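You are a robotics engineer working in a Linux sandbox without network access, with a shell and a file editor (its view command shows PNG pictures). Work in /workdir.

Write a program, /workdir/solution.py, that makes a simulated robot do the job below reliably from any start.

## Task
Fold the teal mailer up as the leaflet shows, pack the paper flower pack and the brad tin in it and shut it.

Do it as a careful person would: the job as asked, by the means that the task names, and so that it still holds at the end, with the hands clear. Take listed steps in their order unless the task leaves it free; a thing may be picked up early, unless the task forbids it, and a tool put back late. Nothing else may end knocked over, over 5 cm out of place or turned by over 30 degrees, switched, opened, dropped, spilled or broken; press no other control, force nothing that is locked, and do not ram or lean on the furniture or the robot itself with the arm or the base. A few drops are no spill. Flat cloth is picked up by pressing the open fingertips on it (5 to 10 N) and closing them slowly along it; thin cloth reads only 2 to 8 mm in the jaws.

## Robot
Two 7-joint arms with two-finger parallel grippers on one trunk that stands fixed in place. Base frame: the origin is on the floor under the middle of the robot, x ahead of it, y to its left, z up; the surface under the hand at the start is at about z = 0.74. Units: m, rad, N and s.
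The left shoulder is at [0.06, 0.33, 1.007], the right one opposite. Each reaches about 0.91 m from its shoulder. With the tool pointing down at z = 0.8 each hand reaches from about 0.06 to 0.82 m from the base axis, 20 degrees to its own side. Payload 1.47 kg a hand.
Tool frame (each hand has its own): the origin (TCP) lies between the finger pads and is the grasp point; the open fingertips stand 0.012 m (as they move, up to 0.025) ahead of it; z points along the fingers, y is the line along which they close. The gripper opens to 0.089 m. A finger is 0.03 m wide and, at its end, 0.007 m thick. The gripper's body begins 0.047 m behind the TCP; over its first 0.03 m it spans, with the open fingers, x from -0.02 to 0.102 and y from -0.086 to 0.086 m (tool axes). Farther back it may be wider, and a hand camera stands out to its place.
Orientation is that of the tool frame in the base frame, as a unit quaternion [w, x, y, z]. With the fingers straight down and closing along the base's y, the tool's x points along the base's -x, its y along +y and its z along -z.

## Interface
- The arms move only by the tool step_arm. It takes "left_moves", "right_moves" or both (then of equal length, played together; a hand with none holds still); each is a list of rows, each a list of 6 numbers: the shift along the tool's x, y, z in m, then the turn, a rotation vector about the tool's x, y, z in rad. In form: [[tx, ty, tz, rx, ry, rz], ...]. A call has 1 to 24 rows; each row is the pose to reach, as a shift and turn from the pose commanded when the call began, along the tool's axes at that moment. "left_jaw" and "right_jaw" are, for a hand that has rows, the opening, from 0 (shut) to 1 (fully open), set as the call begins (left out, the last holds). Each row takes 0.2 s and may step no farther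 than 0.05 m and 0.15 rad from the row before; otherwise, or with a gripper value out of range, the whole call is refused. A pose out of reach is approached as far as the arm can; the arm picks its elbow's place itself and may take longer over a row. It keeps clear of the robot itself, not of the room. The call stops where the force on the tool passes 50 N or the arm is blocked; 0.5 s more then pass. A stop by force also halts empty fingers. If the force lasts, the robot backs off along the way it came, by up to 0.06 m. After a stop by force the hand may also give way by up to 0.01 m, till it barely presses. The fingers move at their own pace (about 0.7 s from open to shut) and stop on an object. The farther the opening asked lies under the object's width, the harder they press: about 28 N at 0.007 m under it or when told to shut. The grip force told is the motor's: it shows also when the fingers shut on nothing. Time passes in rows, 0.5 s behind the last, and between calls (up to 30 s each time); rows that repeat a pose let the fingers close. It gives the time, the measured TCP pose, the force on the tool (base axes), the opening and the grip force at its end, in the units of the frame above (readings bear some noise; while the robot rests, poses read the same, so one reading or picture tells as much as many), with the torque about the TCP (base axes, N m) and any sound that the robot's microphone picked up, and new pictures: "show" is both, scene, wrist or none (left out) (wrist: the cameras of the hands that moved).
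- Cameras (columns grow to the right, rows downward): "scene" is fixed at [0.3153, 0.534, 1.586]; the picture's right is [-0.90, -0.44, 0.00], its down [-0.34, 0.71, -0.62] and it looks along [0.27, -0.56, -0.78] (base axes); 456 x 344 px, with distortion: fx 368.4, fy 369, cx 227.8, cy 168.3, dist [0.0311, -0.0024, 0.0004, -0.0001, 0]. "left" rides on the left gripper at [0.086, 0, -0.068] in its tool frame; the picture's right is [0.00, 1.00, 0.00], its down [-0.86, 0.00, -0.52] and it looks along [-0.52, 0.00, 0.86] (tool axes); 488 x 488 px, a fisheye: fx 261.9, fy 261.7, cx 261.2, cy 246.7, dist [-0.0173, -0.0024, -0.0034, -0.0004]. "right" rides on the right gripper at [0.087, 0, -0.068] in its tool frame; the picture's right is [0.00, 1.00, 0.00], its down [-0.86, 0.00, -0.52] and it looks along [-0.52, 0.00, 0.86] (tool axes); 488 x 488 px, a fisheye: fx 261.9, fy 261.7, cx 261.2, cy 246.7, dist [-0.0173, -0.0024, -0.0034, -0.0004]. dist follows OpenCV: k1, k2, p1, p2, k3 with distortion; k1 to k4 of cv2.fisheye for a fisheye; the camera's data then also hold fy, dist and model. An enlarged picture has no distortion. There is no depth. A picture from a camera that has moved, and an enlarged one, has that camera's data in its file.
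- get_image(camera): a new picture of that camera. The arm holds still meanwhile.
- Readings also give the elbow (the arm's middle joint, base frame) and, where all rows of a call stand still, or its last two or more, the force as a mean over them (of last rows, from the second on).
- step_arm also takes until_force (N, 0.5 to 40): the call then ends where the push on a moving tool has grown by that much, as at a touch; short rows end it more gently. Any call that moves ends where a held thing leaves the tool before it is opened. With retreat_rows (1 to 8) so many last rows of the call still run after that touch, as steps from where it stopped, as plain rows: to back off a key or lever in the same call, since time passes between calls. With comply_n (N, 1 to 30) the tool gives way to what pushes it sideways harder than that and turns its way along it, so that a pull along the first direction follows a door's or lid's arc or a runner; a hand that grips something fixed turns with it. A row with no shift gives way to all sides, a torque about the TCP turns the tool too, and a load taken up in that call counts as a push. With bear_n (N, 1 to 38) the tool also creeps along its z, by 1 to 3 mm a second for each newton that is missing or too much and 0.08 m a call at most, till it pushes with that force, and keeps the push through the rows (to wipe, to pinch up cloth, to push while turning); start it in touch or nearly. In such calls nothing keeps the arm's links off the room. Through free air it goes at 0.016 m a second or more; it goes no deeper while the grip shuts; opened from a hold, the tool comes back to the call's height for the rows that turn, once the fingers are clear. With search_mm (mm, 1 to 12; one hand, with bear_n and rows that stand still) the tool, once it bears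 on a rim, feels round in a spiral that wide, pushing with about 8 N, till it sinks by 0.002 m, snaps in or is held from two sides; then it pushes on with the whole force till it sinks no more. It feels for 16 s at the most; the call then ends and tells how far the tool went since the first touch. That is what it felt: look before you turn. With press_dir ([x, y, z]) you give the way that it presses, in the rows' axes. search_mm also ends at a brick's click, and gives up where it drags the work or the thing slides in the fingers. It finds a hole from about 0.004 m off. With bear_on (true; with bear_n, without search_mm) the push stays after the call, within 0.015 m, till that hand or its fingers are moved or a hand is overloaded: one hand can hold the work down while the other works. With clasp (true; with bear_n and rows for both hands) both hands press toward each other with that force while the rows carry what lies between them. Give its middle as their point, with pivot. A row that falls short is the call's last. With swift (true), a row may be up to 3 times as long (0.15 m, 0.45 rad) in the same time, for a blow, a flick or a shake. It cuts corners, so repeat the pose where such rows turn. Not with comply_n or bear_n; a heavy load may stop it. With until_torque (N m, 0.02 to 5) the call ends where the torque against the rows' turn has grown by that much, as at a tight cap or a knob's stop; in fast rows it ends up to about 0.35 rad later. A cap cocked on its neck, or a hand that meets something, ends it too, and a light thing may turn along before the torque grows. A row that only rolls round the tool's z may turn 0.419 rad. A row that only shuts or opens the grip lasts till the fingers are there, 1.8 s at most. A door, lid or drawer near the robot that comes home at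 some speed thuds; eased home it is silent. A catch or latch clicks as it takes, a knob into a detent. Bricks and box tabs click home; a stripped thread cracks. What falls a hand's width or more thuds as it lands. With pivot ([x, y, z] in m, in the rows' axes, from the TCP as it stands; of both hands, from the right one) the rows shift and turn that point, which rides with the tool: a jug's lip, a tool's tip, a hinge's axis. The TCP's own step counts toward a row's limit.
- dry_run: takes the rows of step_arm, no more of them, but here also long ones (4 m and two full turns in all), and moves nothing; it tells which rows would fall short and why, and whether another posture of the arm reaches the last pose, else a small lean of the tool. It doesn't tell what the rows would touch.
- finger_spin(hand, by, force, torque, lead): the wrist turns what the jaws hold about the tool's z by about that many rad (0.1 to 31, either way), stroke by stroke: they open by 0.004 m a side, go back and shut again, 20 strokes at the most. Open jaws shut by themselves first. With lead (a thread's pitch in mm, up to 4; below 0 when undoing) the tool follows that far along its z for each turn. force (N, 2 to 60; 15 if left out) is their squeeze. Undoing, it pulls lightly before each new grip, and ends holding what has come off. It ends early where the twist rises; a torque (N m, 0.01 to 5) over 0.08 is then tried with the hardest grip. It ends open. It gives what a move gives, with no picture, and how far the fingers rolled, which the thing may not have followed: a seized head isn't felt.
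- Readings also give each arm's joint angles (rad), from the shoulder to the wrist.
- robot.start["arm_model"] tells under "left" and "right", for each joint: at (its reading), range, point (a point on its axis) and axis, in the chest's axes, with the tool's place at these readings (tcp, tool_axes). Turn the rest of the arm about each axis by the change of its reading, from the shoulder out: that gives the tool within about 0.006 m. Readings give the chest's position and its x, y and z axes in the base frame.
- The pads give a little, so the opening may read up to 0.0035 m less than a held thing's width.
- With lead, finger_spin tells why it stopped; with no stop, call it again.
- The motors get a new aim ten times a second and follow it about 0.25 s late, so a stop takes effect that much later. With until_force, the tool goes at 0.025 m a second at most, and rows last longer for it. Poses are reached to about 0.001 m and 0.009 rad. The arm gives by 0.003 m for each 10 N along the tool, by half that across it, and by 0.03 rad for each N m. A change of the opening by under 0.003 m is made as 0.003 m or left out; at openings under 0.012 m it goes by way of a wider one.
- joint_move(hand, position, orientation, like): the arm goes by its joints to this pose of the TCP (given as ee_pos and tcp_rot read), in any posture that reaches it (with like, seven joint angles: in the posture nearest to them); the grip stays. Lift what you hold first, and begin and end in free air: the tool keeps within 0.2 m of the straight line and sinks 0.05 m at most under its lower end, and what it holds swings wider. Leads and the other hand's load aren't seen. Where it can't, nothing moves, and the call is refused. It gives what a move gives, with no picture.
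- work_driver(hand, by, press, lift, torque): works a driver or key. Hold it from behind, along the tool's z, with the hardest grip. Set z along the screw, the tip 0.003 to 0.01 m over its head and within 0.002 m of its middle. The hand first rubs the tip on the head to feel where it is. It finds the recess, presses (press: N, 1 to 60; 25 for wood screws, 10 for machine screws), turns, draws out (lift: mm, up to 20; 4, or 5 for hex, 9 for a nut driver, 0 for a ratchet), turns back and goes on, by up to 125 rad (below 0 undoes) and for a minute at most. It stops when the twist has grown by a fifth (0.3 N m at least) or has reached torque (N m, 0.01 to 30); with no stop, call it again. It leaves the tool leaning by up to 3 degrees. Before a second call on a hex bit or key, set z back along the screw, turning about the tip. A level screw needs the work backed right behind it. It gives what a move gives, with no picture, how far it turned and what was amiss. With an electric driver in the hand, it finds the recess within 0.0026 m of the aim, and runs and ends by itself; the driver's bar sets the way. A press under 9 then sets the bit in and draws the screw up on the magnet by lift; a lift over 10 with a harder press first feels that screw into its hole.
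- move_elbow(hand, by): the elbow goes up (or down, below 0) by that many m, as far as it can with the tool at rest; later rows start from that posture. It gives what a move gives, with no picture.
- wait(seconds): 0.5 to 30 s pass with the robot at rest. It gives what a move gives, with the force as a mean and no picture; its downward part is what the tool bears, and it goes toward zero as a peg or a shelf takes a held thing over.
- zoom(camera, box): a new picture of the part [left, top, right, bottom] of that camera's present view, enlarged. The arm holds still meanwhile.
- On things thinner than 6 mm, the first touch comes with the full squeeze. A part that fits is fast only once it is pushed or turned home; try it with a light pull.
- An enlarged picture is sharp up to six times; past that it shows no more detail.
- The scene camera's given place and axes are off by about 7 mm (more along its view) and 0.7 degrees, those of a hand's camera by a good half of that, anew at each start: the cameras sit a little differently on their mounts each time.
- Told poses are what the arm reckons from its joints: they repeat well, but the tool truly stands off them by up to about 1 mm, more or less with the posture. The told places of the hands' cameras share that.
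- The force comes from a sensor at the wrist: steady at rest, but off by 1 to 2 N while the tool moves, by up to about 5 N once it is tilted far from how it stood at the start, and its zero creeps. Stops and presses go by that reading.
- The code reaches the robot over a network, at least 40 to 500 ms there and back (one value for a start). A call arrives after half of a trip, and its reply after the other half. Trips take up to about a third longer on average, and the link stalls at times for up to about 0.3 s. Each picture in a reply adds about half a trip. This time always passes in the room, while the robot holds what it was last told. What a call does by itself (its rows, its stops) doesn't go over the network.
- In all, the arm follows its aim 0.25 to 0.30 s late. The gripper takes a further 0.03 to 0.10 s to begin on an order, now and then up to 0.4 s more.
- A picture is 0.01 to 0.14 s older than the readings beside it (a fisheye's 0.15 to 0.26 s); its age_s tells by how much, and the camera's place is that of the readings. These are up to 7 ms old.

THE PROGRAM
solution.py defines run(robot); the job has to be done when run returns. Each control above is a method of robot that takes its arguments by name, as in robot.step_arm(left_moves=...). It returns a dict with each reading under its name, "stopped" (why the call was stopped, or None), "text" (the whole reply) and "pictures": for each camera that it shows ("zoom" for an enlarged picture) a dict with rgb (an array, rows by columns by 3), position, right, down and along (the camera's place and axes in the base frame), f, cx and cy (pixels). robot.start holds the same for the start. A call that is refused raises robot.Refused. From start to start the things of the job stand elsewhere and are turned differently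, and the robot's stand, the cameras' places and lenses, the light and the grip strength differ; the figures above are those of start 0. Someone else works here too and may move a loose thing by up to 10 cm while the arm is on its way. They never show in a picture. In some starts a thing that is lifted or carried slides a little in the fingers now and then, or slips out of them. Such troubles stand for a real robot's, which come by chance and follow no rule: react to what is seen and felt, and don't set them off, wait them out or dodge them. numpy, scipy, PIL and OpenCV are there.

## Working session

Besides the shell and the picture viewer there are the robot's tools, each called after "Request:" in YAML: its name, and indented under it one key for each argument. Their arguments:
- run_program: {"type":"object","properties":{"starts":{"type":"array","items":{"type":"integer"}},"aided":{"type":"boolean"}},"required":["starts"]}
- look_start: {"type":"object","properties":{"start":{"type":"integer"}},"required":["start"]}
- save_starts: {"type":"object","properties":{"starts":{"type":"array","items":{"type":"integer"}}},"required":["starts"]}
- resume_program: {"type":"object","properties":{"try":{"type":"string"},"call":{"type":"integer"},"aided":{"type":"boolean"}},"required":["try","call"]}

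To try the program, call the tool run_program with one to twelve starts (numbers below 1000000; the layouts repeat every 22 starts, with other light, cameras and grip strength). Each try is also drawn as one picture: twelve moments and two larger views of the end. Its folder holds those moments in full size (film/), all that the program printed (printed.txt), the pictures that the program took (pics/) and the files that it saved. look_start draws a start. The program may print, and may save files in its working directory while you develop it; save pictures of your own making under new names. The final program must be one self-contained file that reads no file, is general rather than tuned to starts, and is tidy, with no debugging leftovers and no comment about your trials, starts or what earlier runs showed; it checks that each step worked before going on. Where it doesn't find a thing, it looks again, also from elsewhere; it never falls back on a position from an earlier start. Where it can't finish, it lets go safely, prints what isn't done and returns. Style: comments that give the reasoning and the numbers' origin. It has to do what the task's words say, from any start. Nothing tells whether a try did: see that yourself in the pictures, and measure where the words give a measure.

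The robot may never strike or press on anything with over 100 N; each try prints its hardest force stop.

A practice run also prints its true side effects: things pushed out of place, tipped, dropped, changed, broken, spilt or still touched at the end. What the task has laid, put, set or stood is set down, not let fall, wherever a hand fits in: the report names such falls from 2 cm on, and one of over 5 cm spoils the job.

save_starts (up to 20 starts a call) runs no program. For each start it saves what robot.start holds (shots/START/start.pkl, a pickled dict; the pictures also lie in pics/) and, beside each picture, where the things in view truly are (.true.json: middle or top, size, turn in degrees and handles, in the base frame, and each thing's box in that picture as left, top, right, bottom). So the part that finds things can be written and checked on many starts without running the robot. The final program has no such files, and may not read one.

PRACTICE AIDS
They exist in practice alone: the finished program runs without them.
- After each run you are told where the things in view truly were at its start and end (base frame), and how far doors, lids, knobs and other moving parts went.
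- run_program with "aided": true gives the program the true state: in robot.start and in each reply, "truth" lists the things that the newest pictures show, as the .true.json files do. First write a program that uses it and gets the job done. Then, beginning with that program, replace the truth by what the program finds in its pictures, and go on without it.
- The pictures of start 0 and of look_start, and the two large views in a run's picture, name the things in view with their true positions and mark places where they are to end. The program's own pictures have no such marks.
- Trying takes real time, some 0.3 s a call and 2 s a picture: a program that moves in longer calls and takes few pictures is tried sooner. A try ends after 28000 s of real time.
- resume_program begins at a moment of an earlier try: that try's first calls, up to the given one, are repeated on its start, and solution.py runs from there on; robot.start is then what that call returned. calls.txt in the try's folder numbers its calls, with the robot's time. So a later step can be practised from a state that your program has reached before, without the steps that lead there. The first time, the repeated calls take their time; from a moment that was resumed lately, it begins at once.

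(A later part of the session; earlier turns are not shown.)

View /workdir/w/inc_8017.png

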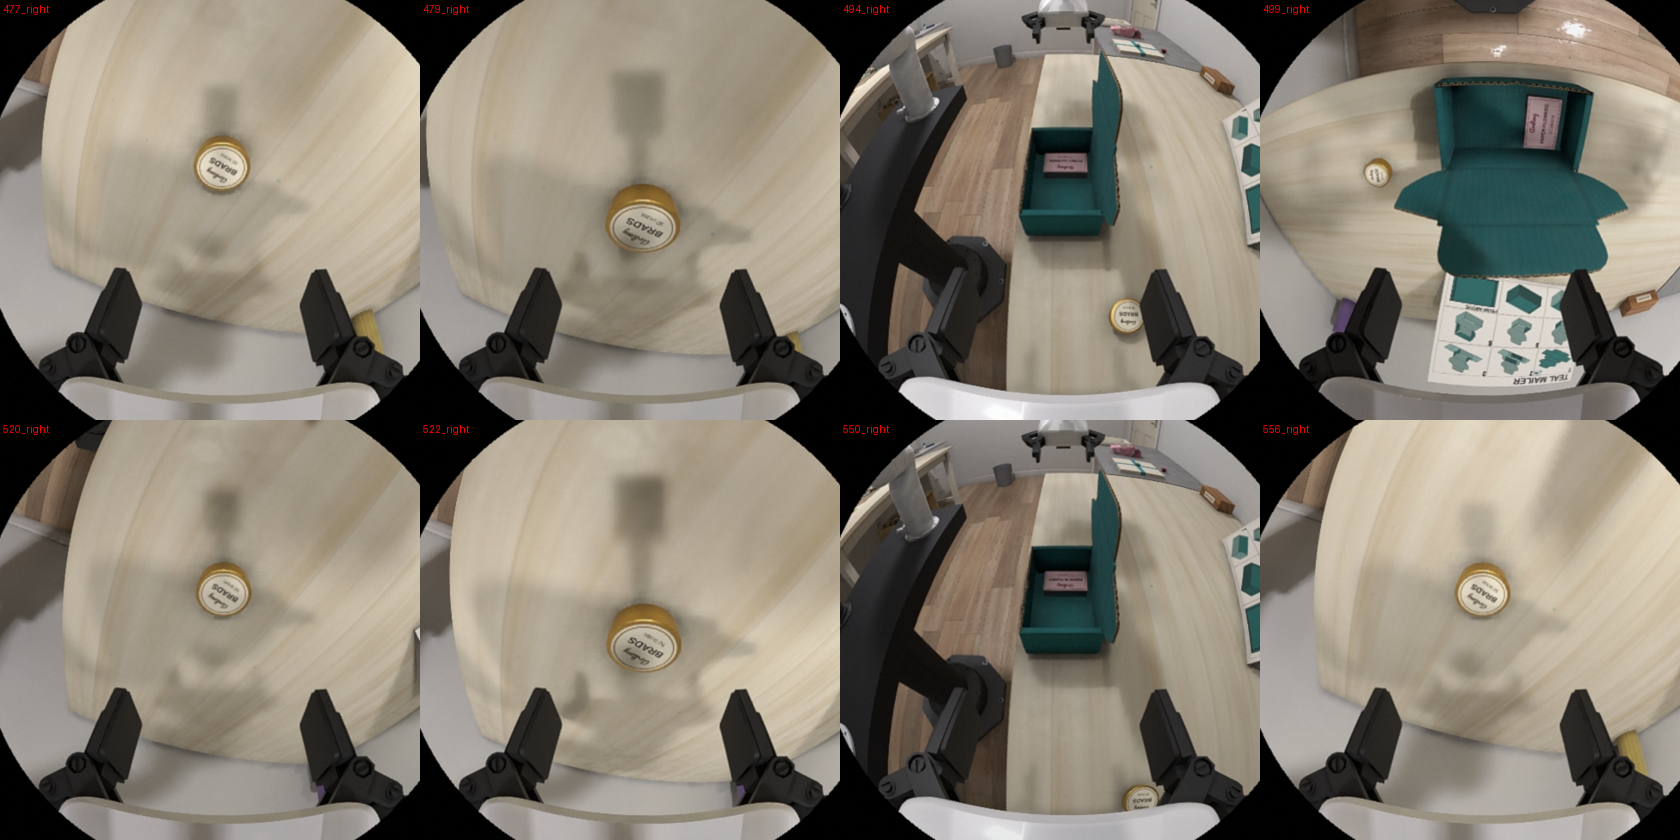

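View /workdir/w/inc_8019.png

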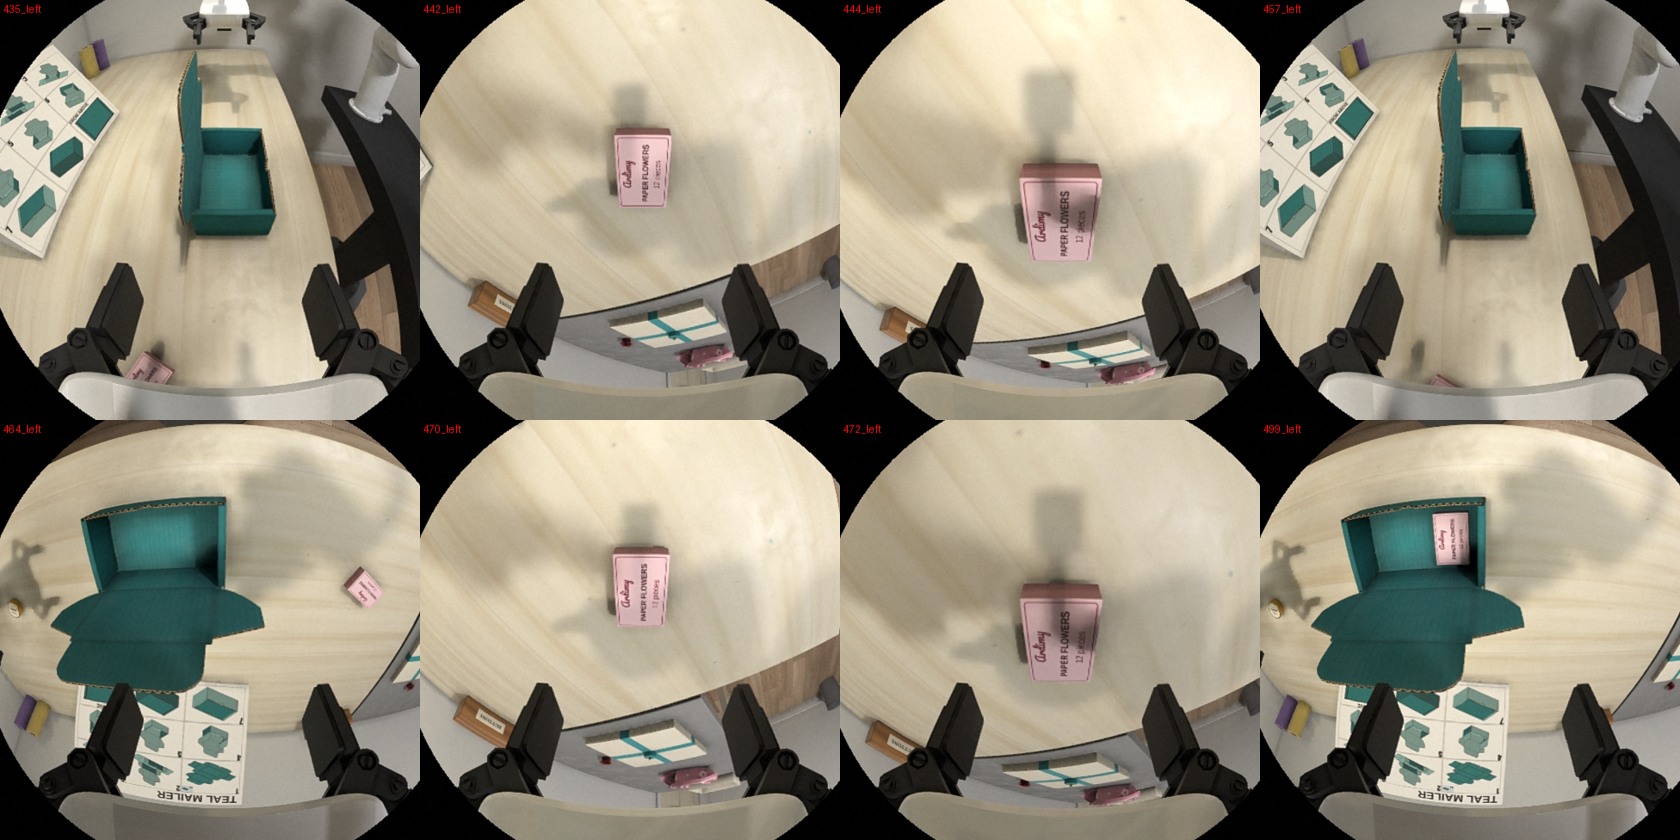

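```bash
cd /workdir && sed -n 985,1330p solution.py
```

```text
def ears(hand):
    return f"{hand} front ear", f"{hand} back ear"


def strip(hand):
    return f"{hand} outer wall", f"{hand} wall top", f"{hand} inner wall"


class Job:
    def __init__(self, robot):
        self.arms = Arms(robot)
        self.mounts = {hand: np.zeros(6) for hand in HANDS}
        self.shape = None
        self.edge = None
        self.wedge_trim = -1.5  # in x, for a wall midway in its range; corrected after a miss
        self.finished = []
        # Side by side, each clear of the wings (|v| 74) and of the fingers that set the next down.
        self.things = [Thing("paper flower pack", 75, 46, pink, 0, 44),
                       Thing("brad tin", 49, 49, gold, 0.86, -DROP)]

    def steps(self):
        """In order: what is to be done, how, the joints that it moves and what shows it done."""
        def within(least, most, *joints):
            return lambda: all(least < self.shape[joint] < most for joint in joints)

        # Till a side is locked, the lid's weight can tip the mailer over onto its back.
        loose = ("pitch",) + WALLS
        yield "front wall up", self.raise_front_wall, WALLS[:1], within(45, 110, "front wall")
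        yield "back wall up", self.raise_back_wall, loose, within(50, 110, "back wall")
        for hand in HANDS:
            yield (f"{hand} ears in", lambda: self.fold_ears(hand), loose + ears(hand),
                   within(84, 125, *ears(hand)))
        for hand in HANDS[::-1]:
            yield (f"{hand} side wall locked", lambda: self.fold_side(hand), loose + strip(hand),
                   within(78, 102, *WALLS, strip(hand)[0]))
        for thing in self.things:
            yield f"{thing.name} packed", lambda: self.pack(thing), (), lambda: self.packed(thing)
        yield "flap creased", self.crease_flap, LID_PARTS, within(35, 110, "flap")
        # Outside the front wall, the flap would spring back to about 60.
        yield ("flap tucked in", self.tuck_flap, LID_PARTS,
               lambda: self.shape["lid"] > 58 and self.shape["flap"] > 90)
        yield "lid shut", self.shut_lid, LID_PARTS, within(82, 105, "lid", "flap")

    def run(self):
        self.arms.raise_elbows()
        self.survey()
        for name, action, joints, done in self.steps():
            for _ in range(TRIES):
                before = {joint: self.shape[joint] for joint in joints}
                try:
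                    action()
                except Miss as miss:
                    print(f"{name}: {miss}")
                    self.let_go()
                self.look(before)
                if done():
                    self.finished.append(name)
                    break
            else:
                raise Failure(f"{TRIES} tries at '{name}' didn't work")

    def give_up(self, reason):
        self.let_go()
        try:
            self.arms.park(HANDS)
        except (Miss, Failure) as trouble:
            print(f"parking: {trouble}")
        left = [name for name, *_ in self.steps() if name not in self.finished]
        print(f"Stopped, because {reason}.  Not done: {', '.join(left)}.")

    # -- Moves in the mailer's frame --------------------------------------------------------

    def move(self, paths, **options):
        frame = frame_of(self.shape)
        self.arms.move({hand: [frame @ pose for pose in path] for hand, path in paths.items()},
                       **options)

    def travel(self, goals, posture, jaws):
        frame = frame_of(self.shape)
        self.arms.travel({hand: frame @ pose for hand, pose in goals.items()}, posture, jaws)

    def pinch(self, hand, pose, posture, jaws=30, standoff=60, thickness=CARD, swung=shift()):
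        """Slide open fingers over card, ready to stop if they meet its edge, and shut them."""
        self.travel({hand: swung @ backed(pose, standoff)}, posture, jaws)
        self.move({hand: [pose]}, until_force=8)
        self.arms.set_jaws({hand: 0})
        self.check_gap(hand, thickness)

    def check_gap(self, hand, width, tolerance=1.7):
        if abs(self.arms.gap(hand) - width) > tolerance:
            raise Miss(f"the {hand} jaws hold {self.arms.gap(hand):.1f} mm instead of {width}")
        self.arms.holding.add(hand)

    def unpinch(self, hand, standoff=70):
        self.arms.set_jaws({hand: max(24, self.arms.gap(hand) + 14)}, dwell=1)
        self.arms.move({hand: [backed(self.arms.aim[hand], standoff)]}, step=20)

    def pin(self, hand, point, axes, posture, force):
        """Hold flat card down with the shut tip, till the hand is next moved."""
        self.travel({hand: tool(point + 40 * Z, axes)}, posture, 0)
        self.move({hand: [tool(point + 12 * Z, axes)]}, step=8)
        self.arms.touch(hand, frame_of(self.shape) @ tool(point - 6 * Z, axes))
        self.arms.bear_down(hand, force)

    def unpin(self, hand, way_out):
        self.lift_off(hand, 32)
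        self.move({hand: way_out})

    def lift_off(self, hand, height=40):
        self.arms.move({hand: [shift(z=height) @ self.arms.aim[hand]]}, step=15)
        self.arms.resync(hand)

    def let_go(self):
        """Set down what is carried, open each hand and draw it back along its fingers.  A hand
        that holds the mailer goes last, so that the other one can't drag it."""
        for hand in sorted(HANDS, key=lambda hand: hand in self.arms.holding):
            if self.arms.tcp(hand)[2, 3] < CROSSING + 60:
                try:
                    if hand in self.arms.holding and self.arms.gap(hand) > 42:
                        self.arms.touch(hand, shift(z=-100) @ self.arms.aim[hand])
                    self.unpinch(hand)
                except Miss as miss:
                    print(f"letting go: {miss}")

    # -- Looking ------------------------------------------------------------------------------

    def views(self, hands=HANDS):
        return [View(hand, self.arms.robot.get_image(camera=hand)["pictures"][hand],
                     self.mounts[hand]) for hand in hands]

    def views_from(self, goals, posture):
        """A picture bears its camera's place, so it also serves if the hand has stopped short."""
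        try:
            self.arms.travel(goals, posture, WIDE_OPEN)
        except Miss as miss:
            print(f"on the way to look: {miss}")
        return self.views(goals)

    def survey(self):
        """Find the blank and the table's edge.  The blank's known outline, seen from two
        directions, also shows how each camera sits on its mount."""
        for x, y in ((530, 180), (600, 200), (480, 140)):
            top = self.views_from({hand: survey_pose(hand, x, y) for hand in HANDS}, "down")
            self.shape = find_blank(top, TABLE_Z)
            if self.shape is None:
                continue
            sides = self.views_from({hand: viewpoint(hand) for hand in HANDS}, "side")
            self.mounts = {hand: np.zeros(6) for hand in HANDS}
            self.shape, match = fine_fit(top + sides, self.shape, (), self.mounts)
            self.edge = find_table_edge(top, self.shape)
            if match > 0.6 and self.edge is not None:
                for thing in self.things:
                    thing.place = thing.find(top, TABLE_Z, self.edge)
                return
        raise Failure("the flat mailer is nowhere to be seen")

    def look(self, before=()):
        """With both hands free: the mailer's place and the joints that have been worked on.  These
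        stand as expected, or have sprung back halfway, or stand as `before`.  Where that doesn't
        explain the pictures, all joints are fitted, and then the hands look from elsewhere."""
        guesses = [{**self.shape, **{name: (1 - k) * self.shape[name] + k * before[name]
                                     for name in before}} for k in (0, 0.5, 1)]
        places = [(510, 200, 930), (540, 260, 1010), (480, 160, 1060)]
        if abs(self.shape["y"]) > 100 and self.shape["back wall"] > 30:
            del places[0]       # the upright lid is too near it
        fits = []
        for place in places:
            views = self.views_from({hand: viewpoint(hand, *place) for hand in HANDS}, "side")
            # While most of the mailer is flat, its outline finds it anywhere on the table.
            blank = find_blank(views, TABLE_Z) if self.shape["back wall"] < 30 else None
            if blank is not None:
                guesses.append({**self.shape, **{name: blank[name] for name in PLACE}})
            for joints in (tuple(before), JOINTS):
                shape, match = best_fit(views, guesses, joints)
                if match > 0.8:         # a true fit explains 0.85 of the outline or more
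                    self.shape = shape
                    return
                fits.append((match, shape))
        match, self.shape = max(fits, key=lambda fit: fit[0])
        if match < 0.6:
            raise Failure("the mailer can't be made out any more")

    def glance(self, joints):
        """The shape as seen from where the hands are, one of them holding the mailer."""
        return best_fit(self.views(), [self.shape], joints)[0]

    # -- Where the work is done -------------------------------------------------------------

    def station(self, name):
        """Square to the robot on its middle line: with the front wall over the table's edge, near
        enough to reach across the lid, or far enough out for the hands to pass the trunk."""
        x = {"edge": self.edge + FLOOR_U + 16,
             "swing": 450,
             "fold": max(495, self.edge + 75)}[name]
        return {"x": x, "y": 0.0, "yaw": 0.0}

    def way_to(self, place):
        """Shapes along the straight way from where the mailer is."""
        return [{**self.shape, **{name: (1 - k) * self.shape[name] + k * place[name]
                                  for name in PLACE}} for k in np.linspace(0, 1, 9)]

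    def is_at(self, place, limits=(6, 20, 4)):
        return all(abs(self.shape[name] - place[name]) < most for name, most in zip(PLACE, limits))

    # -- The things ---------------------------------------------------------------------------

    def hand_for(self, thing):
        return "left" if thing.place[1] > self.shape["y"] else "right"

    def crowds(self, thing, shape):
        """Whether a hand that takes the thing could strike what stands up of the mailer."""
        points = outline_points(shape)
        points = points[points[:, 2] > TABLE_Z + 30, :2]
        return (np.linalg.norm(points - thing.place[:2], axis=1) < HAND_SWEEP).any()

    def spot_for(self, thing, shapes):
        """The nearest place where a thing is in reach and clear of the blank in all these shapes,
        of the wings, and of the hands, which roll the sides up to 50 beyond the mailer's middle."""
        hand = self.hand_for(thing)
        side = SIDE[hand]
        spots = np.array([thing.place[:2]] + [(x, side * y) for x in range(600, 700, 10)
                                               for y in range(BESIDE + 10, 500, 10)])
        margin = thing.length / 2 + 20
        clear = spots[:, 0] > self.station("fold")["x"] + 50 + margin
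        clear &= side * spots[:, 1] > BESIDE
        clear &= np.linalg.norm(spots - SHOULDER[hand], axis=1) < 640
        for shape in shapes:
            clear &= distance_to_blank(shape, spots) > margin
        if not clear.any():
            raise Failure(f"there is no room to set the {thing.name} aside")
        return min(spots[clear], key=lambda spot: np.linalg.norm(spot - thing.place[:2]))

    def search(self, thing):
        """Look down on the table from one place after another."""
        for x, y in ((600, 330), (600, -330), (520, 450), (520, -450), (460, 170), (460, -170)):
            hand = "left" if y > 0 else "right"
            views = self.views_from({hand: rigid(facing(Z, X), (x, y, 1040))}, "far")
            thing.place = thing.find(views, TABLE_Z, self.edge)
            self.arms.park([hand])
            if thing.place is not None:
                return
        raise Failure(f"the {thing.name} is nowhere to be seen")

    def over(self, hand, thing, place, height):
        return thing_grip(*place, TABLE_Z + height, thing.width, lean_for(hand, place))

    def grip(self, thing, place, z):
        return thing_grip(*place, z, thing.width, thing.lean)

    def sight(self, hand, thing, place, height):
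        """Find a thing from over it.  Where a lamp's glare bleaches it, or the hand hides it, the
        hand turns to look from other sides."""
        views = []
        for heading in (place[2], *(SIDE[hand] * vec(40, 200, 120))):
            self.arms.move({hand: [self.over(hand, thing, (*place[:2], heading), height)]}, dwell=1)
            views += self.views([hand])
            found = thing.find(views[-1:], TABLE_Z, self.edge, 0.8)
            if found is not None:
                return found
        return thing.find(views, TABLE_Z, self.edge)

    def pick(self, thing):
        """Hover over a thing till a picture finds it where the hand is, then take it."""
        hand = self.hand_for(thing)
        # Of the two ways round, the one that keeps the wrist's last joint off its limit.
        heading = SIDE[hand] * 60
        if thing.oblong:
            heading = SIDE[hand] * 120 + wrap(thing.place[2] - SIDE[hand] * 120, 180)
        place = vec(*thing.place[:2], heading)
        self.arms.travel({hand: self.over(hand, thing, place, 110)}, "down", WIDE_OPEN)
        for height in (110, 45, 45, 45):
            thing.place = self.sight(hand, thing, place, height)
            if thing.place is None or self.crowds(thing, self.shape):
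                raise Miss(f"the {thing.name} isn't where it was")
            change = thing.place - place
            change[2] = wrap(change[2], 180) * thing.oblong
            place += change
            if height < 110 and np.abs(change).max() < 3:
                break
        self.arms.move({hand: [self.over(hand, thing, place, 45)]}, dwell=1)
        self.arms.move({hand: [self.over(hand, thing, place, 0)]}, until_force=5,
                       jaws={hand: thing.width + 26})
        self.arms.set_jaws({hand: thing.width - 8})
        self.check_gap(hand, thing.width, 3.5)
        thing.place, thing.lean = place, lean_for(hand, place)
        return hand

    def carry_thing(self, hand, thing, place, lift):
        """Up to `lift` over the table, and across to a place."""
        self.arms.move({hand: [self.grip(thing, between, TABLE_Z + lift)
                               for between in np.linspace(thing.place, place, 6)]}, step=20)
        self.check_gap(hand, thing.width, 3.5)
        thing.place = place

    def set_down(self, hand, thing, z):
        """By touch, since the thing may have slid down in the fingers."""
        try:
            self.arms.move({hand: [self.grip(thing, thing.place, z + 4)]}, until_force=3)
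            self.arms.touch(hand, self.grip(thing, thing.place, z - 4))
        except Miss:
            if self.arms.tcp(hand)[2, 3] > z + TIP + 20:
                raise
        self.arms.set_jaws({hand: thing.width + 5})

    def lay_on_table(self, hand, thing, place, lift):
        self.carry_thing(hand, thing, place, lift)
        self.set_down(hand, thing, TABLE_Z)
        self.lift_off(hand)

    def set_aside(self, thing, shapes):
        """Move a thing out of the way, if it is in it."""
        if thing.place is None:
            self.search(thing)
        if not np.array_equal(self.spot_for(thing, shapes), thing.place[:2]):
            self.put_aside(self.pick(thing), thing, shapes)

    def put_aside(self, hand, thing, shapes):
        self.lay_on_table(hand, thing, vec(*self.spot_for(thing, shapes), SIDE[hand] * 60), 9)

    def make_room(self, thing):
        """One hand draws the mailer away while the other takes a thing from its side."""
        hand = self.hand_for(thing)
        holder = OTHER[hand]
        place = self.station("fold")
        while self.crowds(thing, {**self.shape, **place, "y": place["y"] + 15 * SIDE[hand]}):
            place["y"] -= 10 * SIDE[hand]
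        self.grip_front_wall(holder, VISE, "vise")
        self.carry(holder, VISE, place)
        self.set_aside(thing, ())
        self.arms.park([hand])
        self.bring_back(holder)

    def in_tray(self, u, v, heading=0):
        return vec(*apply(frame_of(self.shape), (u, v, 0))[:2], self.shape["yaw"] + heading)

    def place_in_tray(self, thing):
        """A thing's u and v, or None if it is not known to be in the mailer."""
        if thing.place is not None:
            u, v, _ = apply(np.linalg.inv(frame_of(self.shape)), (*thing.place[:2], 0))
            if abs(u) < FLOOR_U and abs(v) < FLOOR_V:
                return u, v
        return None

    def pack(self, thing):
```

Request:
run_program:
  starts: [8023,8024,8025,8026,8027,8028,8029,8030,8031,8032,8033]

```text
start 8023: the program ran to its end; ended at 1118 s after 515 calls; force stops 0; side effects: none; picture: runs/115_start8023/film.png
truly, at the start (base frame, m): teal mailer middle [0.581, -0.195, 0.741], turned -89.0 degrees; paper flower pack middle [0.658, 0.215, 0.749], turned -37.0 degrees; teal mailer inside top [0.585, -0.195, 0.743], turned -89.0 degrees; brad tin middle [0.657, -0.461, 0.749], turned 10.0 degrees; teal mailer front wall middle [0.497, -0.197, 0.741], turned to 0.0 degrees (shut 90.0, open 0.0); teal mailer right front ear middle [0.501, -0.305, 0.741], turned to -0.0 degrees (shut 90.0, open 0.0); teal mailer left front ear middle [0.496, -0.088, 0.741], turned to -0.0 degrees (shut 90.0, open 0.0); teal mailer right outer wall middle [0.584, -0.314, 0.741], turned to -0.0 degrees (shut 90.0, open 0.0); teal mailer right wall top middle [0.584, -0.348, 0.741], turned to 0.0 degrees (shut 90.0, open 0.0); teal mailer right inner wall middle [0.585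, -0.381, 0.741], turned to 0.0 degrees (shut 90.0, open 0.0); teal mailer left outer wall middle [0.578, -0.076, 0.741], turned to -0.0 degrees (shut 90.0, open 0.0); teal mailer left wall top middle [0.578, -0.042, 0.741], turned to 0.0 degrees (shut 90.0, open 0.0); teal mailer back wall middle [0.665, -0.193, 0.741], turned to -0.0 degrees (shut 90.0, open 0.0); teal mailer right back ear middle [0.666, -0.302, 0.741], turned to 0.0 degrees (shut 90.0, open 0.0)
truly, at the end (base frame, m): teal mailer right wall top middle [0.51, -0.087, 0.803], turned to 89.5 degrees (shut 90.0, open 0.0); teal mailer left wall top middle [0.506, 0.084, 0.802], turned to 91.9 degrees (shut 90.0, open 0.0); teal mailer right outer wall middle [0.51, -0.09, 0.772], turned to 89.5 degrees (shut 90.0, open 0.0); teal mailer left outer wall middle [0.506, 0.087, 0.772], turned to 89.6 degrees (shut 90.0, open 0.0); teal mailer right lid wing middle [0.51, -0.079, 0.779], turned to 88.9 degrees (shut 90.0, open 0.0); teal mailer left lid wing middle [0.507, 0.076, 0.779], turned to 88.9 degrees (shut 90.0, open 0.0); teal mailer right inner wall middle [0.509, -0.083, 0.773], turned to 89.8 degrees (shut 90.0, open 0.0); teal mailer left inner wall middle [0.507, 0.08, 0.772], turned to 87.4 degrees (shut 90.0, open 0.0); teal mailer lid middle [0.508, -0.001, 0.801], turned to 89.9 degrees (shut 90.0, open 0.0); teal mailer front wall middle [0.454, -0.002, 0.772], turned to 89.1 degrees (shut 90.0, open 0.0); teal mailer back wall middle [0.561, 0.0, 0.772], turned to 91.3 degrees (shut 90.0, open 0.0)
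truly, parts that move: teal mailer front wall turns from 90 (shut) to 0 (open) degrees: 0 at the start, -0.1 to 95.5 on the way, 89.1 at the end; teal mailer right front ear turns from 90 (shut) to 0 (open) degrees: -0 at the start, -0 to 172 on the way, 89.5 at the end; teal mailer left front ear turns from 90 (shut) to 0 (open) degrees: -0 at the start, -0 to 172 on the way, 89.5 at the end; teal mailer right outer wall turns from 90 (shut) to 0 (open) degrees: -0 at the start, -0 to 90.5 on the way, 89.5 at the end; teal mailer right wall top turns from 90 (shut) to 0 (open) degrees: 0 at the start, 0 to 99 on the way, 89.5 at the end; teal mailer right inner wall turns from 90 (shut) to 0 (open) degrees: 0 at the start, 0 to 100 on the way, 89.8 at the end; teal mailer left outer wall turns from 90 (shut) to 0 (open) degrees: -0 at the start, -1.2 to 90.4 on the way, 89.6 at the end; teal mailer left wall top turns from 90 (shut) to 0 (open) degrees: 0 at the start, 0 to 99.2 on the way, 91.9 at the end

start 8024: the program ran to its end; ended at 942 s after 515 calls; force stops 0; side effects: none; picture: runs/115_start8024/film.png
truly, at the start (base frame, m): teal mailer middle [0.554, -0.067, 0.741], turned -101.0 degrees; paper flower pack middle [0.607, 0.25, 0.749], turned -109.0 degrees; teal mailer inside top [0.558, -0.068, 0.743], turned -101.0 degrees; brad tin middle [0.677, -0.317, 0.749], turned -123.0 degrees; teal mailer left front ear middle [0.493, 0.055, 0.741], turned to -0.0 degrees (shut 90.0, open 0.0); teal mailer left wall top middle [0.582, 0.083, 0.741], turned to 0.0 degrees (shut 90.0, open 0.0); teal mailer left inner wall middle [0.588, 0.116, 0.741], turned to 0.0 degrees (shut 90.0, open 0.0); teal mailer left outer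 wall middle [0.576, 0.05, 0.741], turned to -0.0 degrees (shut 90.0, open 0.0); teal mailer front wall middle [0.471, -0.052, 0.741], turned to 0.0 degrees (shut 90.0, open 0.0); teal mailer left back ear middle [0.655, 0.024, 0.741], turned to 0.0 degrees (shut 90.0, open 0.0); teal mailer back wall middle [0.636, -0.083, 0.741], turned to -0.0 degrees (shut 90.0, open 0.0); teal mailer right front ear middle [0.452, -0.159, 0.741], turned to -0.0 degrees (shut 90.0, open 0.0); teal mailer left lid wing middle [0.736, -0.001, 0.741], turned to 0.0 degrees (shut 90.0, open 0.0); teal mailer right outer wall middle [0.532, -0.184, 0.741], turned to -0.0 degrees (shut 90.0, open 0.0); teal mailer lid middle [0.717, -0.098, 0.741], turned to -0.0 degrees (shut 90.0, open 0.0)
truly, at the end (base frame, m): teal mailer left wall top middle [0.511, 0.085, 0.802], turned to 90.7 degrees (shut 90.0, open 0.0); teal mailer right wall top middle [0.514, -0.085, 0.803], turned to 87.7 degrees (shut 90.0, open 0.0); teal mailer left outer wall middle [0.511, 0.089, 0.772], turned to 89.5 degrees (shut 90.0, open 0.0); teal mailer right outer wall middle [0.514, -0.088, 0.772], turned to 89.5 degrees (shut 90.0, open 0.0); teal mailer left lid wing middle [0.511, 0.078, 0.779], turned to 88.9 degrees (shut 90.0, open 0.0); teal mailer right lid wing middle [0.514, -0.077, 0.779], turned to 88.9 degrees (shut 90.0, open 0.0); teal mailer right inner wall middle [0.514, -0.081, 0.773], turned to 91.6 degrees (shut 90.0, open 0.0); teal mailer left inner wall middle [0.511, 0.081, 0.772], turned to 88.6 degrees (shut 90.0, open 0.0); teal mailer lid middle [0.513, 0.0, 0.801], turned to 90.0 degrees (shut 90.0, open 0.0); teal mailer front wall middle [0.458, -0.001, 0.772], turned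 to 89.1 degrees (shut 90.0, open 0.0); teal mailer back wall middle [0.565, 0.001, 0.772], turned to 91.3 degrees (shut 90.0, open 0.0)
truly, parts that move: teal mailer left front ear turns from 90 (shut) to 0 (open) degrees: -0 at the start, -0 to 172 on the way, 89.5 at the end; teal mailer left wall top turns from 90 (shut) to 0 (open) degrees: 0 at the start, 0 to 99.2 on the way, 90.7 at the end; teal mailer left inner wall turns from 90 (shut) to 0 (open) degrees: 0 at the start, 0 to 98.5 on the way, 88.6 at the end; teal mailer left outer wall turns from 90 (shut) to 0 (open) degrees: -0 at the start, -1.5 to 90.4 on the way, 89.5 at the end; teal mailer front wall turns from 90 (shut) to 0 (open) degrees: 0 at the start, 0 to 93.5 on the way, 89.1 at the end; teal mailer left back ear turns from 90 (shut) to 0 (open) degrees: 0 at the start, -0.4 to 172 on the way, 89.5 at the end; teal mailer back wall turns from 90 (shut) to 0 (open) degrees: -0 at the start, -1 to 137 on the way, 91.3 at the end; teal mailer right front ear turns from 90 (shut) to 0 (open) degrees: -0 at the start, -0 to 172 on the way, 89.5 at the end

start 8025: the program ran to its end; ended at 972 s after 532 calls; force stops 0; side effects: none; picture: runs/115_start8025/film.png
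truly, at the start (base frame, m): teal mailer middle [0.565, -0.209, 0.741], turned -72.0 degrees; paper flower pack middle [0.541, 0.163, 0.749], turned 57.0 degrees; teal mailer inside top [0.568, -0.208, 0.743], turned -72.0 degrees; brad tin middle [0.546, -0.395, 0.749], turned -18.0 degrees; teal mailer left inner wall middle [0.508, -0.032, 0.741], turned to 0.0 degrees (shut 90.0, open 0.0); teal mailer left wall top middle [0.518, -0.063, 0.741], turned to 0.0 degrees (shut 90.0, open 0.0); teal mailer left outer wall middle [0.528, -0.096, 0.741], turned to -0.0 degrees (shut 90.0, open 0.0); teal mailer left front ear middle [0.453, -0.131, 0.741], turned to -0.0 degrees (shut 90.0, open 0.0); teal mailer left back ear middle [0.61, -0.08, 0.741], turned to 0.0 degrees (shut 90.0, open 0.0); teal mailer front wall middle [0.485, -0.234, 0.741], turned to 0.0 degrees (shut 90.0, open 0.0); teal mailer left lid wing middle [0.693, -0.063, 0.741], turned to 0.0 degrees (shut 90.0, open 0.0); teal mailer right front ear middle [0.519, -0.337, 0.741], turned to -0.0 degrees (shut 90.0, open 0.0); teal mailer back wall middle [0.645, -0.183, 0.741], turned to -0.0 degrees (shut 90.0, open 0.0); teal mailer right outer wall middle [0.601, -0.322, 0.741], turned to -0.0 degrees (shut 90.0, open 0.0); teal mailer right wall top middle [0.611, -0.354, 0.741], turned to 0.0 degrees (shut 90.0, open 0.0); teal mailer lid middle [0.723, -0.158, 0.741], turned to -0.0 degrees (shut 90.0, open 0.0)
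truly, at the end (base frame, m): teal mailer right wall top middle [0.498, -0.085, 0.803], turned to 87.9 degrees (shut 90.0, open 0.0); teal mailer left wall top middle [0.494, 0.085, 0.803], turned to 88.6 degrees (shut 90.0, open 0.0); teal mailer left outer wall middle [0.494, 0.088, 0.772], turned to 89.5 degrees (shut 90.0, open 0.0); teal mailer right outer wall middle [0.498, -0.089, 0.772], turned to 89.5 degrees (shut 90.0, open 0.0); teal mailer left lid wing middle [0.495, 0.077, 0.779], turned to 88.9 degrees (shut 90.0, open 0.0); teal mailer right lid wing middle [0.498, -0.078, 0.779], turned to 88.9 degrees (shut 90.0, open 0.0); teal mailer left inner wall middle [0.494, 0.081, 0.773], turned to 90.8 degrees (shut 90.0, open 0.0); teal mailer right inner wall middle [0.498, -0.082, 0.773], turned to 91.4 degrees (shut 90.0, open 0.0); teal mailer lid middle [0.496, 0.0, 0.801], turned to 89.9 degrees (shut 90.0, open 0.0); teal mailer back wall middle [0.549, 0.001, 0.772], turned to 91.3 degrees (shut 90.0, open 0.0); teal mailer front wall middle [0.442, -0.001, 0.772], turned to 89.1 degrees (shut 90.0, open 0.0)
truly, parts that move: teal mailer left inner wall turns from 90 (shut) to 0 (open) degrees: 0 at the start, 0 to 109.6 on the way, 90.8 at the end; teal mailer left wall top turns from 90 (shut) to 0 (open) degrees: 0 at the start, 0 to 99.2 on the way, 88.6 at the end; teal mailer left outer wall turns from 90 (shut) to 0 (open) degrees: -0 at the start, -1.6 to 90.4 on the way, 89.5 at the end; teal mailer left front ear turns from 90 (shut) to 0 (open) degrees: -0 at the start, -0 to 172 on the way, 89.5 at the end; teal mailer left back ear turns from 90 (shut) to 0 (open) degrees: 0 at the start, -0.3 to 172 on the way, 89.5 at the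 end; teal mailer front wall turns from 90 (shut) to 0 (open) degrees: 0 at the start, -0.1 to 91.4 on the way, 89.1 at the end; teal mailer left lid wing turns from 90 (shut) to 0 (open) degrees: 0 at the start, -0.6 to 91.1 on the way, 88.9 at the end; teal mailer right front ear turns from 90 (shut) to 0 (open) degrees: -0 at the start, -0 to 172 on the way, 89.5 at the end

start 8026: the program ran to its end; ended at 896 s after 515 calls; force stops 0; side effects: none; picture: runs/115_start8026/film.png
truly, at the start (base frame, m): teal mailer middle [0.517, 0.052, 0.741], turned -97.0 degrees; paper flower pack middle [0.622, 0.329, 0.749], turned -96.0 degrees; teal mailer inside top [0.521, 0.052, 0.743], turned -97.0 degrees; brad tin middle [0.558, -0.287, 0.749], turned -112.0 degrees; teal mailer right front ear middle [0.422, -0.046, 0.741], turned to -0.0 degrees (shut 90.0, open 0.0); teal mailer right inner wall middle [0.495, -0.133, 0.741], turned to 0.0 degrees (shut 90.0, open 0.0); teal mailer right wall top middle [0.499, -0.1, 0.741], turned to 0.0 degrees (shut 90.0, open 0.0); teal mailer right outer wall middle [0.503, -0.066, 0.741], turned to -0.0 degrees (shut 90.0, open 0.0); teal mailer front wall middle [0.434, 0.062, 0.741], turned to 0.0 degrees (shut 90.0, open 0.0); teal mailer right back ear middle [0.586, -0.066, 0.741], turned to 0.0 degrees (shut 90.0, open 0.0); teal mailer back wall middle [0.601, 0.042, 0.741], turned to -0.0 degrees (shut 90.0, open 0.0); teal mailer left front ear middle [0.449, 0.17, 0.741], turned to -0.0 degrees (shut 90.0, open 0.0); teal mailer right lid wing middle [0.671, -0.067, 0.741], turned to 0.0 degrees (shut 90.0, open 0.0)
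truly, at the end (base frame, m): teal mailer left wall top middle [0.494, 0.086, 0.803], turned to 90.4 degrees (shut 90.0, open 0.0); teal mailer right wall top middle [0.496, -0.085, 0.803], turned to 89.1 degrees (shut 90.0, open 0.0); teal mailer left outer wall middle [0.494, 0.089, 0.772], turned to 89.5 degrees (shut 90.0, open 0.0); teal mailer right outer wall middle [0.496, -0.088, 0.772], turned to 89.5 degrees (shut 90.0, open 0.0); teal mailer left lid wing middle [0.494, 0.078, 0.779], turned to 88.9 degrees (shut 90.0, open 0.0); teal mailer right lid wing middle [0.496, -0.077, 0.779], turned to 88.9 degrees (shut 90.0, open 0.0); teal mailer left inner wall middle [0.494, 0.082, 0.772], turned to 88.9 degrees (shut 90.0, open 0.0); teal mailer right inner wall middle [0.496, -0.081, 0.773], turned to 90.3 degrees (shut 90.0, open 0.0); teal mailer lid middle [0.495, 0.0, 0.802], turned to 89.5 degrees (shut 90.0, open 0.0); teal mailer back wall middle [0.548, 0.001, 0.772], turned to 91.3 degrees (shut 90.0, open 0.0); teal mailer front wall middle [0.441, 0.0, 0.772], turned to 89.1 degrees (shut 90.0, open 0.0)
truly, parts that move: teal mailer right front ear turns from 90 (shut) to 0 (open) degrees: -0 at the start, -0 to 172 on the way, 89.5 at the end; teal mailer right inner wall turns from 90 (shut) to 0 (open) degrees: 0 at the start, 0 to 109.4 on the way, 90.3 at the end; teal mailer right wall top turns from 90 (shut) to 0 (open) degrees: 0 at the start, 0 to 99.1 on the way, 89.1 at the end; teal mailer right outer wall turns from 90 (shut) to 0 (open) degrees: -0 at the start, -0 to 90.4 on the way, 89.5 at the end; teal mailer front wall turns from 90 (shut) to 0 (open) degrees: 0 at the start, -0.1 to 91.2 on the way, 89.1 at the end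; teal mailer right back ear turns from 90 (shut) to 0 (open) degrees: 0 at the start, 0 to 172 on the way, 89.5 at the end; teal mailer back wall turns from 90 (shut) to 0 (open) degrees: -0 at the start, -0.1 to 136.4 on the way, 91.3 at the end; teal mailer left front ear turns from 90 (shut) to 0 (open) degrees: -0 at the start, -0 to 172 on the way, 89.5 at the end

start 8027: the program ran to its end; ended at 986 s after 496 calls; force stops 0; side effects: none; picture: runs/115_start8027/film.png
truly, at the start (base frame, m): teal mailer middle [0.613, 0.073, 0.741], turned -68.0 degrees; paper flower pack middle [0.646, 0.316, 0.749], turned -109.0 degrees; teal mailer inside top [0.617, 0.074, 0.743], turned -68.0 degrees; brad tin middle [0.66, -0.322, 0.749], turned -154.0 degrees; teal mailer left inner wall middle [0.544, 0.246, 0.741], turned to 0.0 degrees (shut 90.0, open 0.0); teal mailer left wall top middle [0.557, 0.215, 0.741], turned to 0.0 degrees (shut 90.0, open 0.0); teal mailer left front ear middle [0.496, 0.143, 0.741], turned to -0.0 degrees (shut 90.0, open 0.0); teal mailer left outer wall middle [0.569, 0.183, 0.741], turned to -0.0 degrees (shut 90.0, open 0.0); teal mailer left back ear middle [0.65, 0.204, 0.741], turned to 0.0 degrees (shut 90.0, open 0.0); teal mailer front wall middle [0.536, 0.042, 0.741], turned to 0.0 degrees (shut 90.0, open 0.0); teal mailer back wall middle [0.691, 0.104, 0.741], turned to -0.0 degrees (shut 90.0, open 0.0); teal mailer left lid wing middle [0.731, 0.227, 0.741], turned to 0.0 degrees (shut 90.0, open 0.0); teal mailer lid middle [0.768, 0.135, 0.741], turned to -0.0 degrees (shut 90.0, open 0.0); teal mailer right front ear middle [0.577, -0.059, 0.741], turned to -0.0 degrees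 (shut 90.0, open 0.0); teal mailer right outer wall middle [0.658, -0.038, 0.741], turned to -0.0 degrees (shut 90.0, open 0.0); teal mailer right back ear middle [0.73, 0.003, 0.741], turned to 0.0 degrees (shut 90.0, open 0.0)
truly, at the end (base frame, m): teal mailer right wall top middle [0.509, -0.086, 0.803], turned to 87.1 degrees (shut 90.0, open 0.0); teal mailer left wall top middle [0.506, 0.084, 0.803], turned to 86.9 degrees (shut 90.0, open 0.0); teal mailer right outer wall middle [0.509, -0.09, 0.772], turned to 89.6 degrees (shut 90.0, open 0.0); teal mailer left outer wall middle [0.506, 0.087, 0.772], turned to 89.6 degrees (shut 90.0, open 0.0); teal mailer right lid wing middle [0.509, -0.078, 0.779], turned to 88.9 degrees (shut 90.0, open 0.0); teal mailer left lid wing middle [0.507, 0.076, 0.779], turned to 88.9 degrees (shut 90.0, open 0.0); teal mailer right inner wall middle [0.508, -0.082, 0.773], turned to 92.2 degrees (shut 90.0, open 0.0); teal mailer left inner wall middle [0.506, 0.08, 0.773], turned to 92.4 degrees (shut 90.0, open 0.0); teal mailer lid middle [0.507, -0.001, 0.801], turned to 90.2 degrees (shut 90.0, open 0.0); teal mailer back wall middle [0.56, 0.0, 0.772], turned to 91.3 degrees (shut 90.0, open 0.0); teal mailer front wall middle [0.453, -0.002, 0.772], turned to 89.1 degrees (shut 90.0, open 0.0)
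truly, parts that move: teal mailer left inner wall turns from 90 (shut) to 0 (open) degrees: 0 at the start, 0 to 109.8 on the way, 92.4 at the end; teal mailer left wall top turns from 90 (shut) to 0 (open) degrees: 0 at the start, 0 to 99 on the way, 86.9 at the end; teal mailer left front ear turns from 90 (shut) to 0 (open) degrees: -0 at the start, -0.1 to 172 on the way, 89.5 at the end; teal mailer left outer wall turns from 90 (shut) to 0 (open) degrees: -0 at the start, -1.3 to 90.4 on the way, 89.6 at the end; teal mailer left back ear turns from 90 (shut) to 0 (open) degrees: 0 at the start, -0.3 to 172 on the way, 89.5 at the end; teal mailer front wall turns from 90 (shut) to 0 (open) degrees: 0 at the start, -0.5 to 94.6 on the way, 89.1 at the end; teal mailer back wall turns from 90 (shut) to 0 (open) degrees: -0 at the start, -1.1 to 136.8 on the way, 91.3 at the end; teal mailer left lid wing turns from 90 (shut) to 0 (open) degrees: 0 at the start, -0.4 to 92.1 on the way, 88.9 at the end

start 8028: the program ran to its end; ended at 918 s after 532 calls; force stops 0; side effects: none; picture: runs/115_start8028/film.png
truly, at the start (base frame, m): teal mailer middle [0.488, -0.071, 0.741], turned -91.0 degrees; paper flower pack middle [0.5, 0.263, 0.749], turned 114.0 degrees; teal mailer inside top [0.492, -0.071, 0.743], turned -91.0 degrees; brad tin middle [0.573, -0.391, 0.749], turned -13.0 degrees; teal mailer left front ear middle [0.407, 0.039, 0.741], turned to -0.0 degrees (shut 90.0, open 0.0); teal mailer right front ear middle [0.403, -0.178, 0.741], turned to -0.0 degrees (shut 90.0, open 0.0); teal mailer right inner wall middle [0.484, -0.257, 0.741], turned to 0.0 degrees (shut 90.0, open 0.0); teal mailer right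 wall top middle [0.484, -0.224, 0.741], turned to 0.0 degrees (shut 90.0, open 0.0); teal mailer left inner wall middle [0.492, 0.115, 0.741], turned to 0.0 degrees (shut 90.0, open 0.0); teal mailer left wall top middle [0.491, 0.082, 0.741], turned to 0.0 degrees (shut 90.0, open 0.0); teal mailer right outer wall middle [0.485, -0.19, 0.741], turned to -0.0 degrees (shut 90.0, open 0.0); teal mailer left outer wall middle [0.49, 0.048, 0.741], turned to -0.0 degrees (shut 90.0, open 0.0); teal mailer front wall middle [0.404, -0.069, 0.741], turned to 0.0 degrees (shut 90.0, open 0.0); teal mailer right back ear middle [0.568, -0.181, 0.741], turned to 0.0 degrees (shut 90.0, open 0.0); teal mailer left back ear middle [0.573, 0.036, 0.741], turned to 0.0 degrees (shut 90.0, open 0.0); teal mailer back wall middle [0.572, -0.073, 0.741], turned to -0.0 degrees (shut 90.0, open 0.0)
truly, at the end (base frame, m): teal mailer right wall top middle [0.498, -0.087, 0.803], turned to 89.2 degrees (shut 90.0, open 0.0); teal mailer left wall top middle [0.496, 0.084, 0.802], turned to 91.4 degrees (shut 90.0, open 0.0); teal mailer right outer wall middle [0.498, -0.09, 0.772], turned to 89.5 degrees (shut 90.0, open 0.0); teal mailer right lid wing middle [0.499, -0.079, 0.779], turned to 89.0 degrees (shut 90.0, open 0.0); teal mailer left outer wall middle [0.496, 0.087, 0.772], turned to 89.5 degrees (shut 90.0, open 0.0); teal mailer right inner wall middle [0.498, -0.083, 0.773], turned to 90.2 degrees (shut 90.0, open 0.0); teal mailer left lid wing middle [0.497, 0.076, 0.779], turned to 88.9 degrees (shut 90.0, open 0.0); teal mailer left inner wall middle [0.496, 0.08, 0.772], turned to 87.9 degrees (shut 90.0, open 0.0); teal mailer lid middle [0.497, -0.002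, 0.801], turned to 90.1 degrees (shut 90.0, open 0.0); teal mailer back wall middle [0.55, -0.001, 0.772], turned to 91.3 degrees (shut 90.0, open 0.0); teal mailer front wall middle [0.443, -0.002, 0.772], turned to 89.1 degrees (shut 90.0, open 0.0); mailer leaflet middle [0.883, -0.026, 0.873], turned -91.0 degrees
truly, parts that move: teal mailer left front ear turns from 90 (shut) to 0 (open) degrees: -0 at the start, -0.2 to 172 on the way, 89.5 at the end; teal mailer right front ear turns from 90 (shut) to 0 (open) degrees: -0 at the start, -0 to 172 on the way, 89.5 at the end; teal mailer right inner wall turns from 90 (shut) to 0 (open) degrees: 0 at the start, 0 to 109.6 on the way, 90.2 at the end; teal mailer right wall top turns from 90 (shut) to 0 (open) degrees: 0 at the start, 0 to 99.2 on the way, 89.2 at the end; teal mailer left inner wall turns from 90 (shut) to 0 (open) degrees: 0 at the start, 0 to 109.7 on the way, 87.9 at the end; teal mailer left wall top turns from 90 (shut) to 0 (open) degrees: 0 at the start, 0 to 99.5 on the way, 91.4 at the end; teal mailer right outer wall turns from 90 (shut) to 0 (open) degrees: -0 at the start, -0 to 90.4 on the way, 89.5 at the end; teal mailer left outer wall turns from 90 (shut) to 0 (open) degrees: -0 at the start, -1.4 to 90.4 on the way, 89.5 at the end

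start 8029: the program ran to its end; ended at 1025 s after 534 calls; force stops 0; side effects: none; picture: runs/115_start8029/film.png
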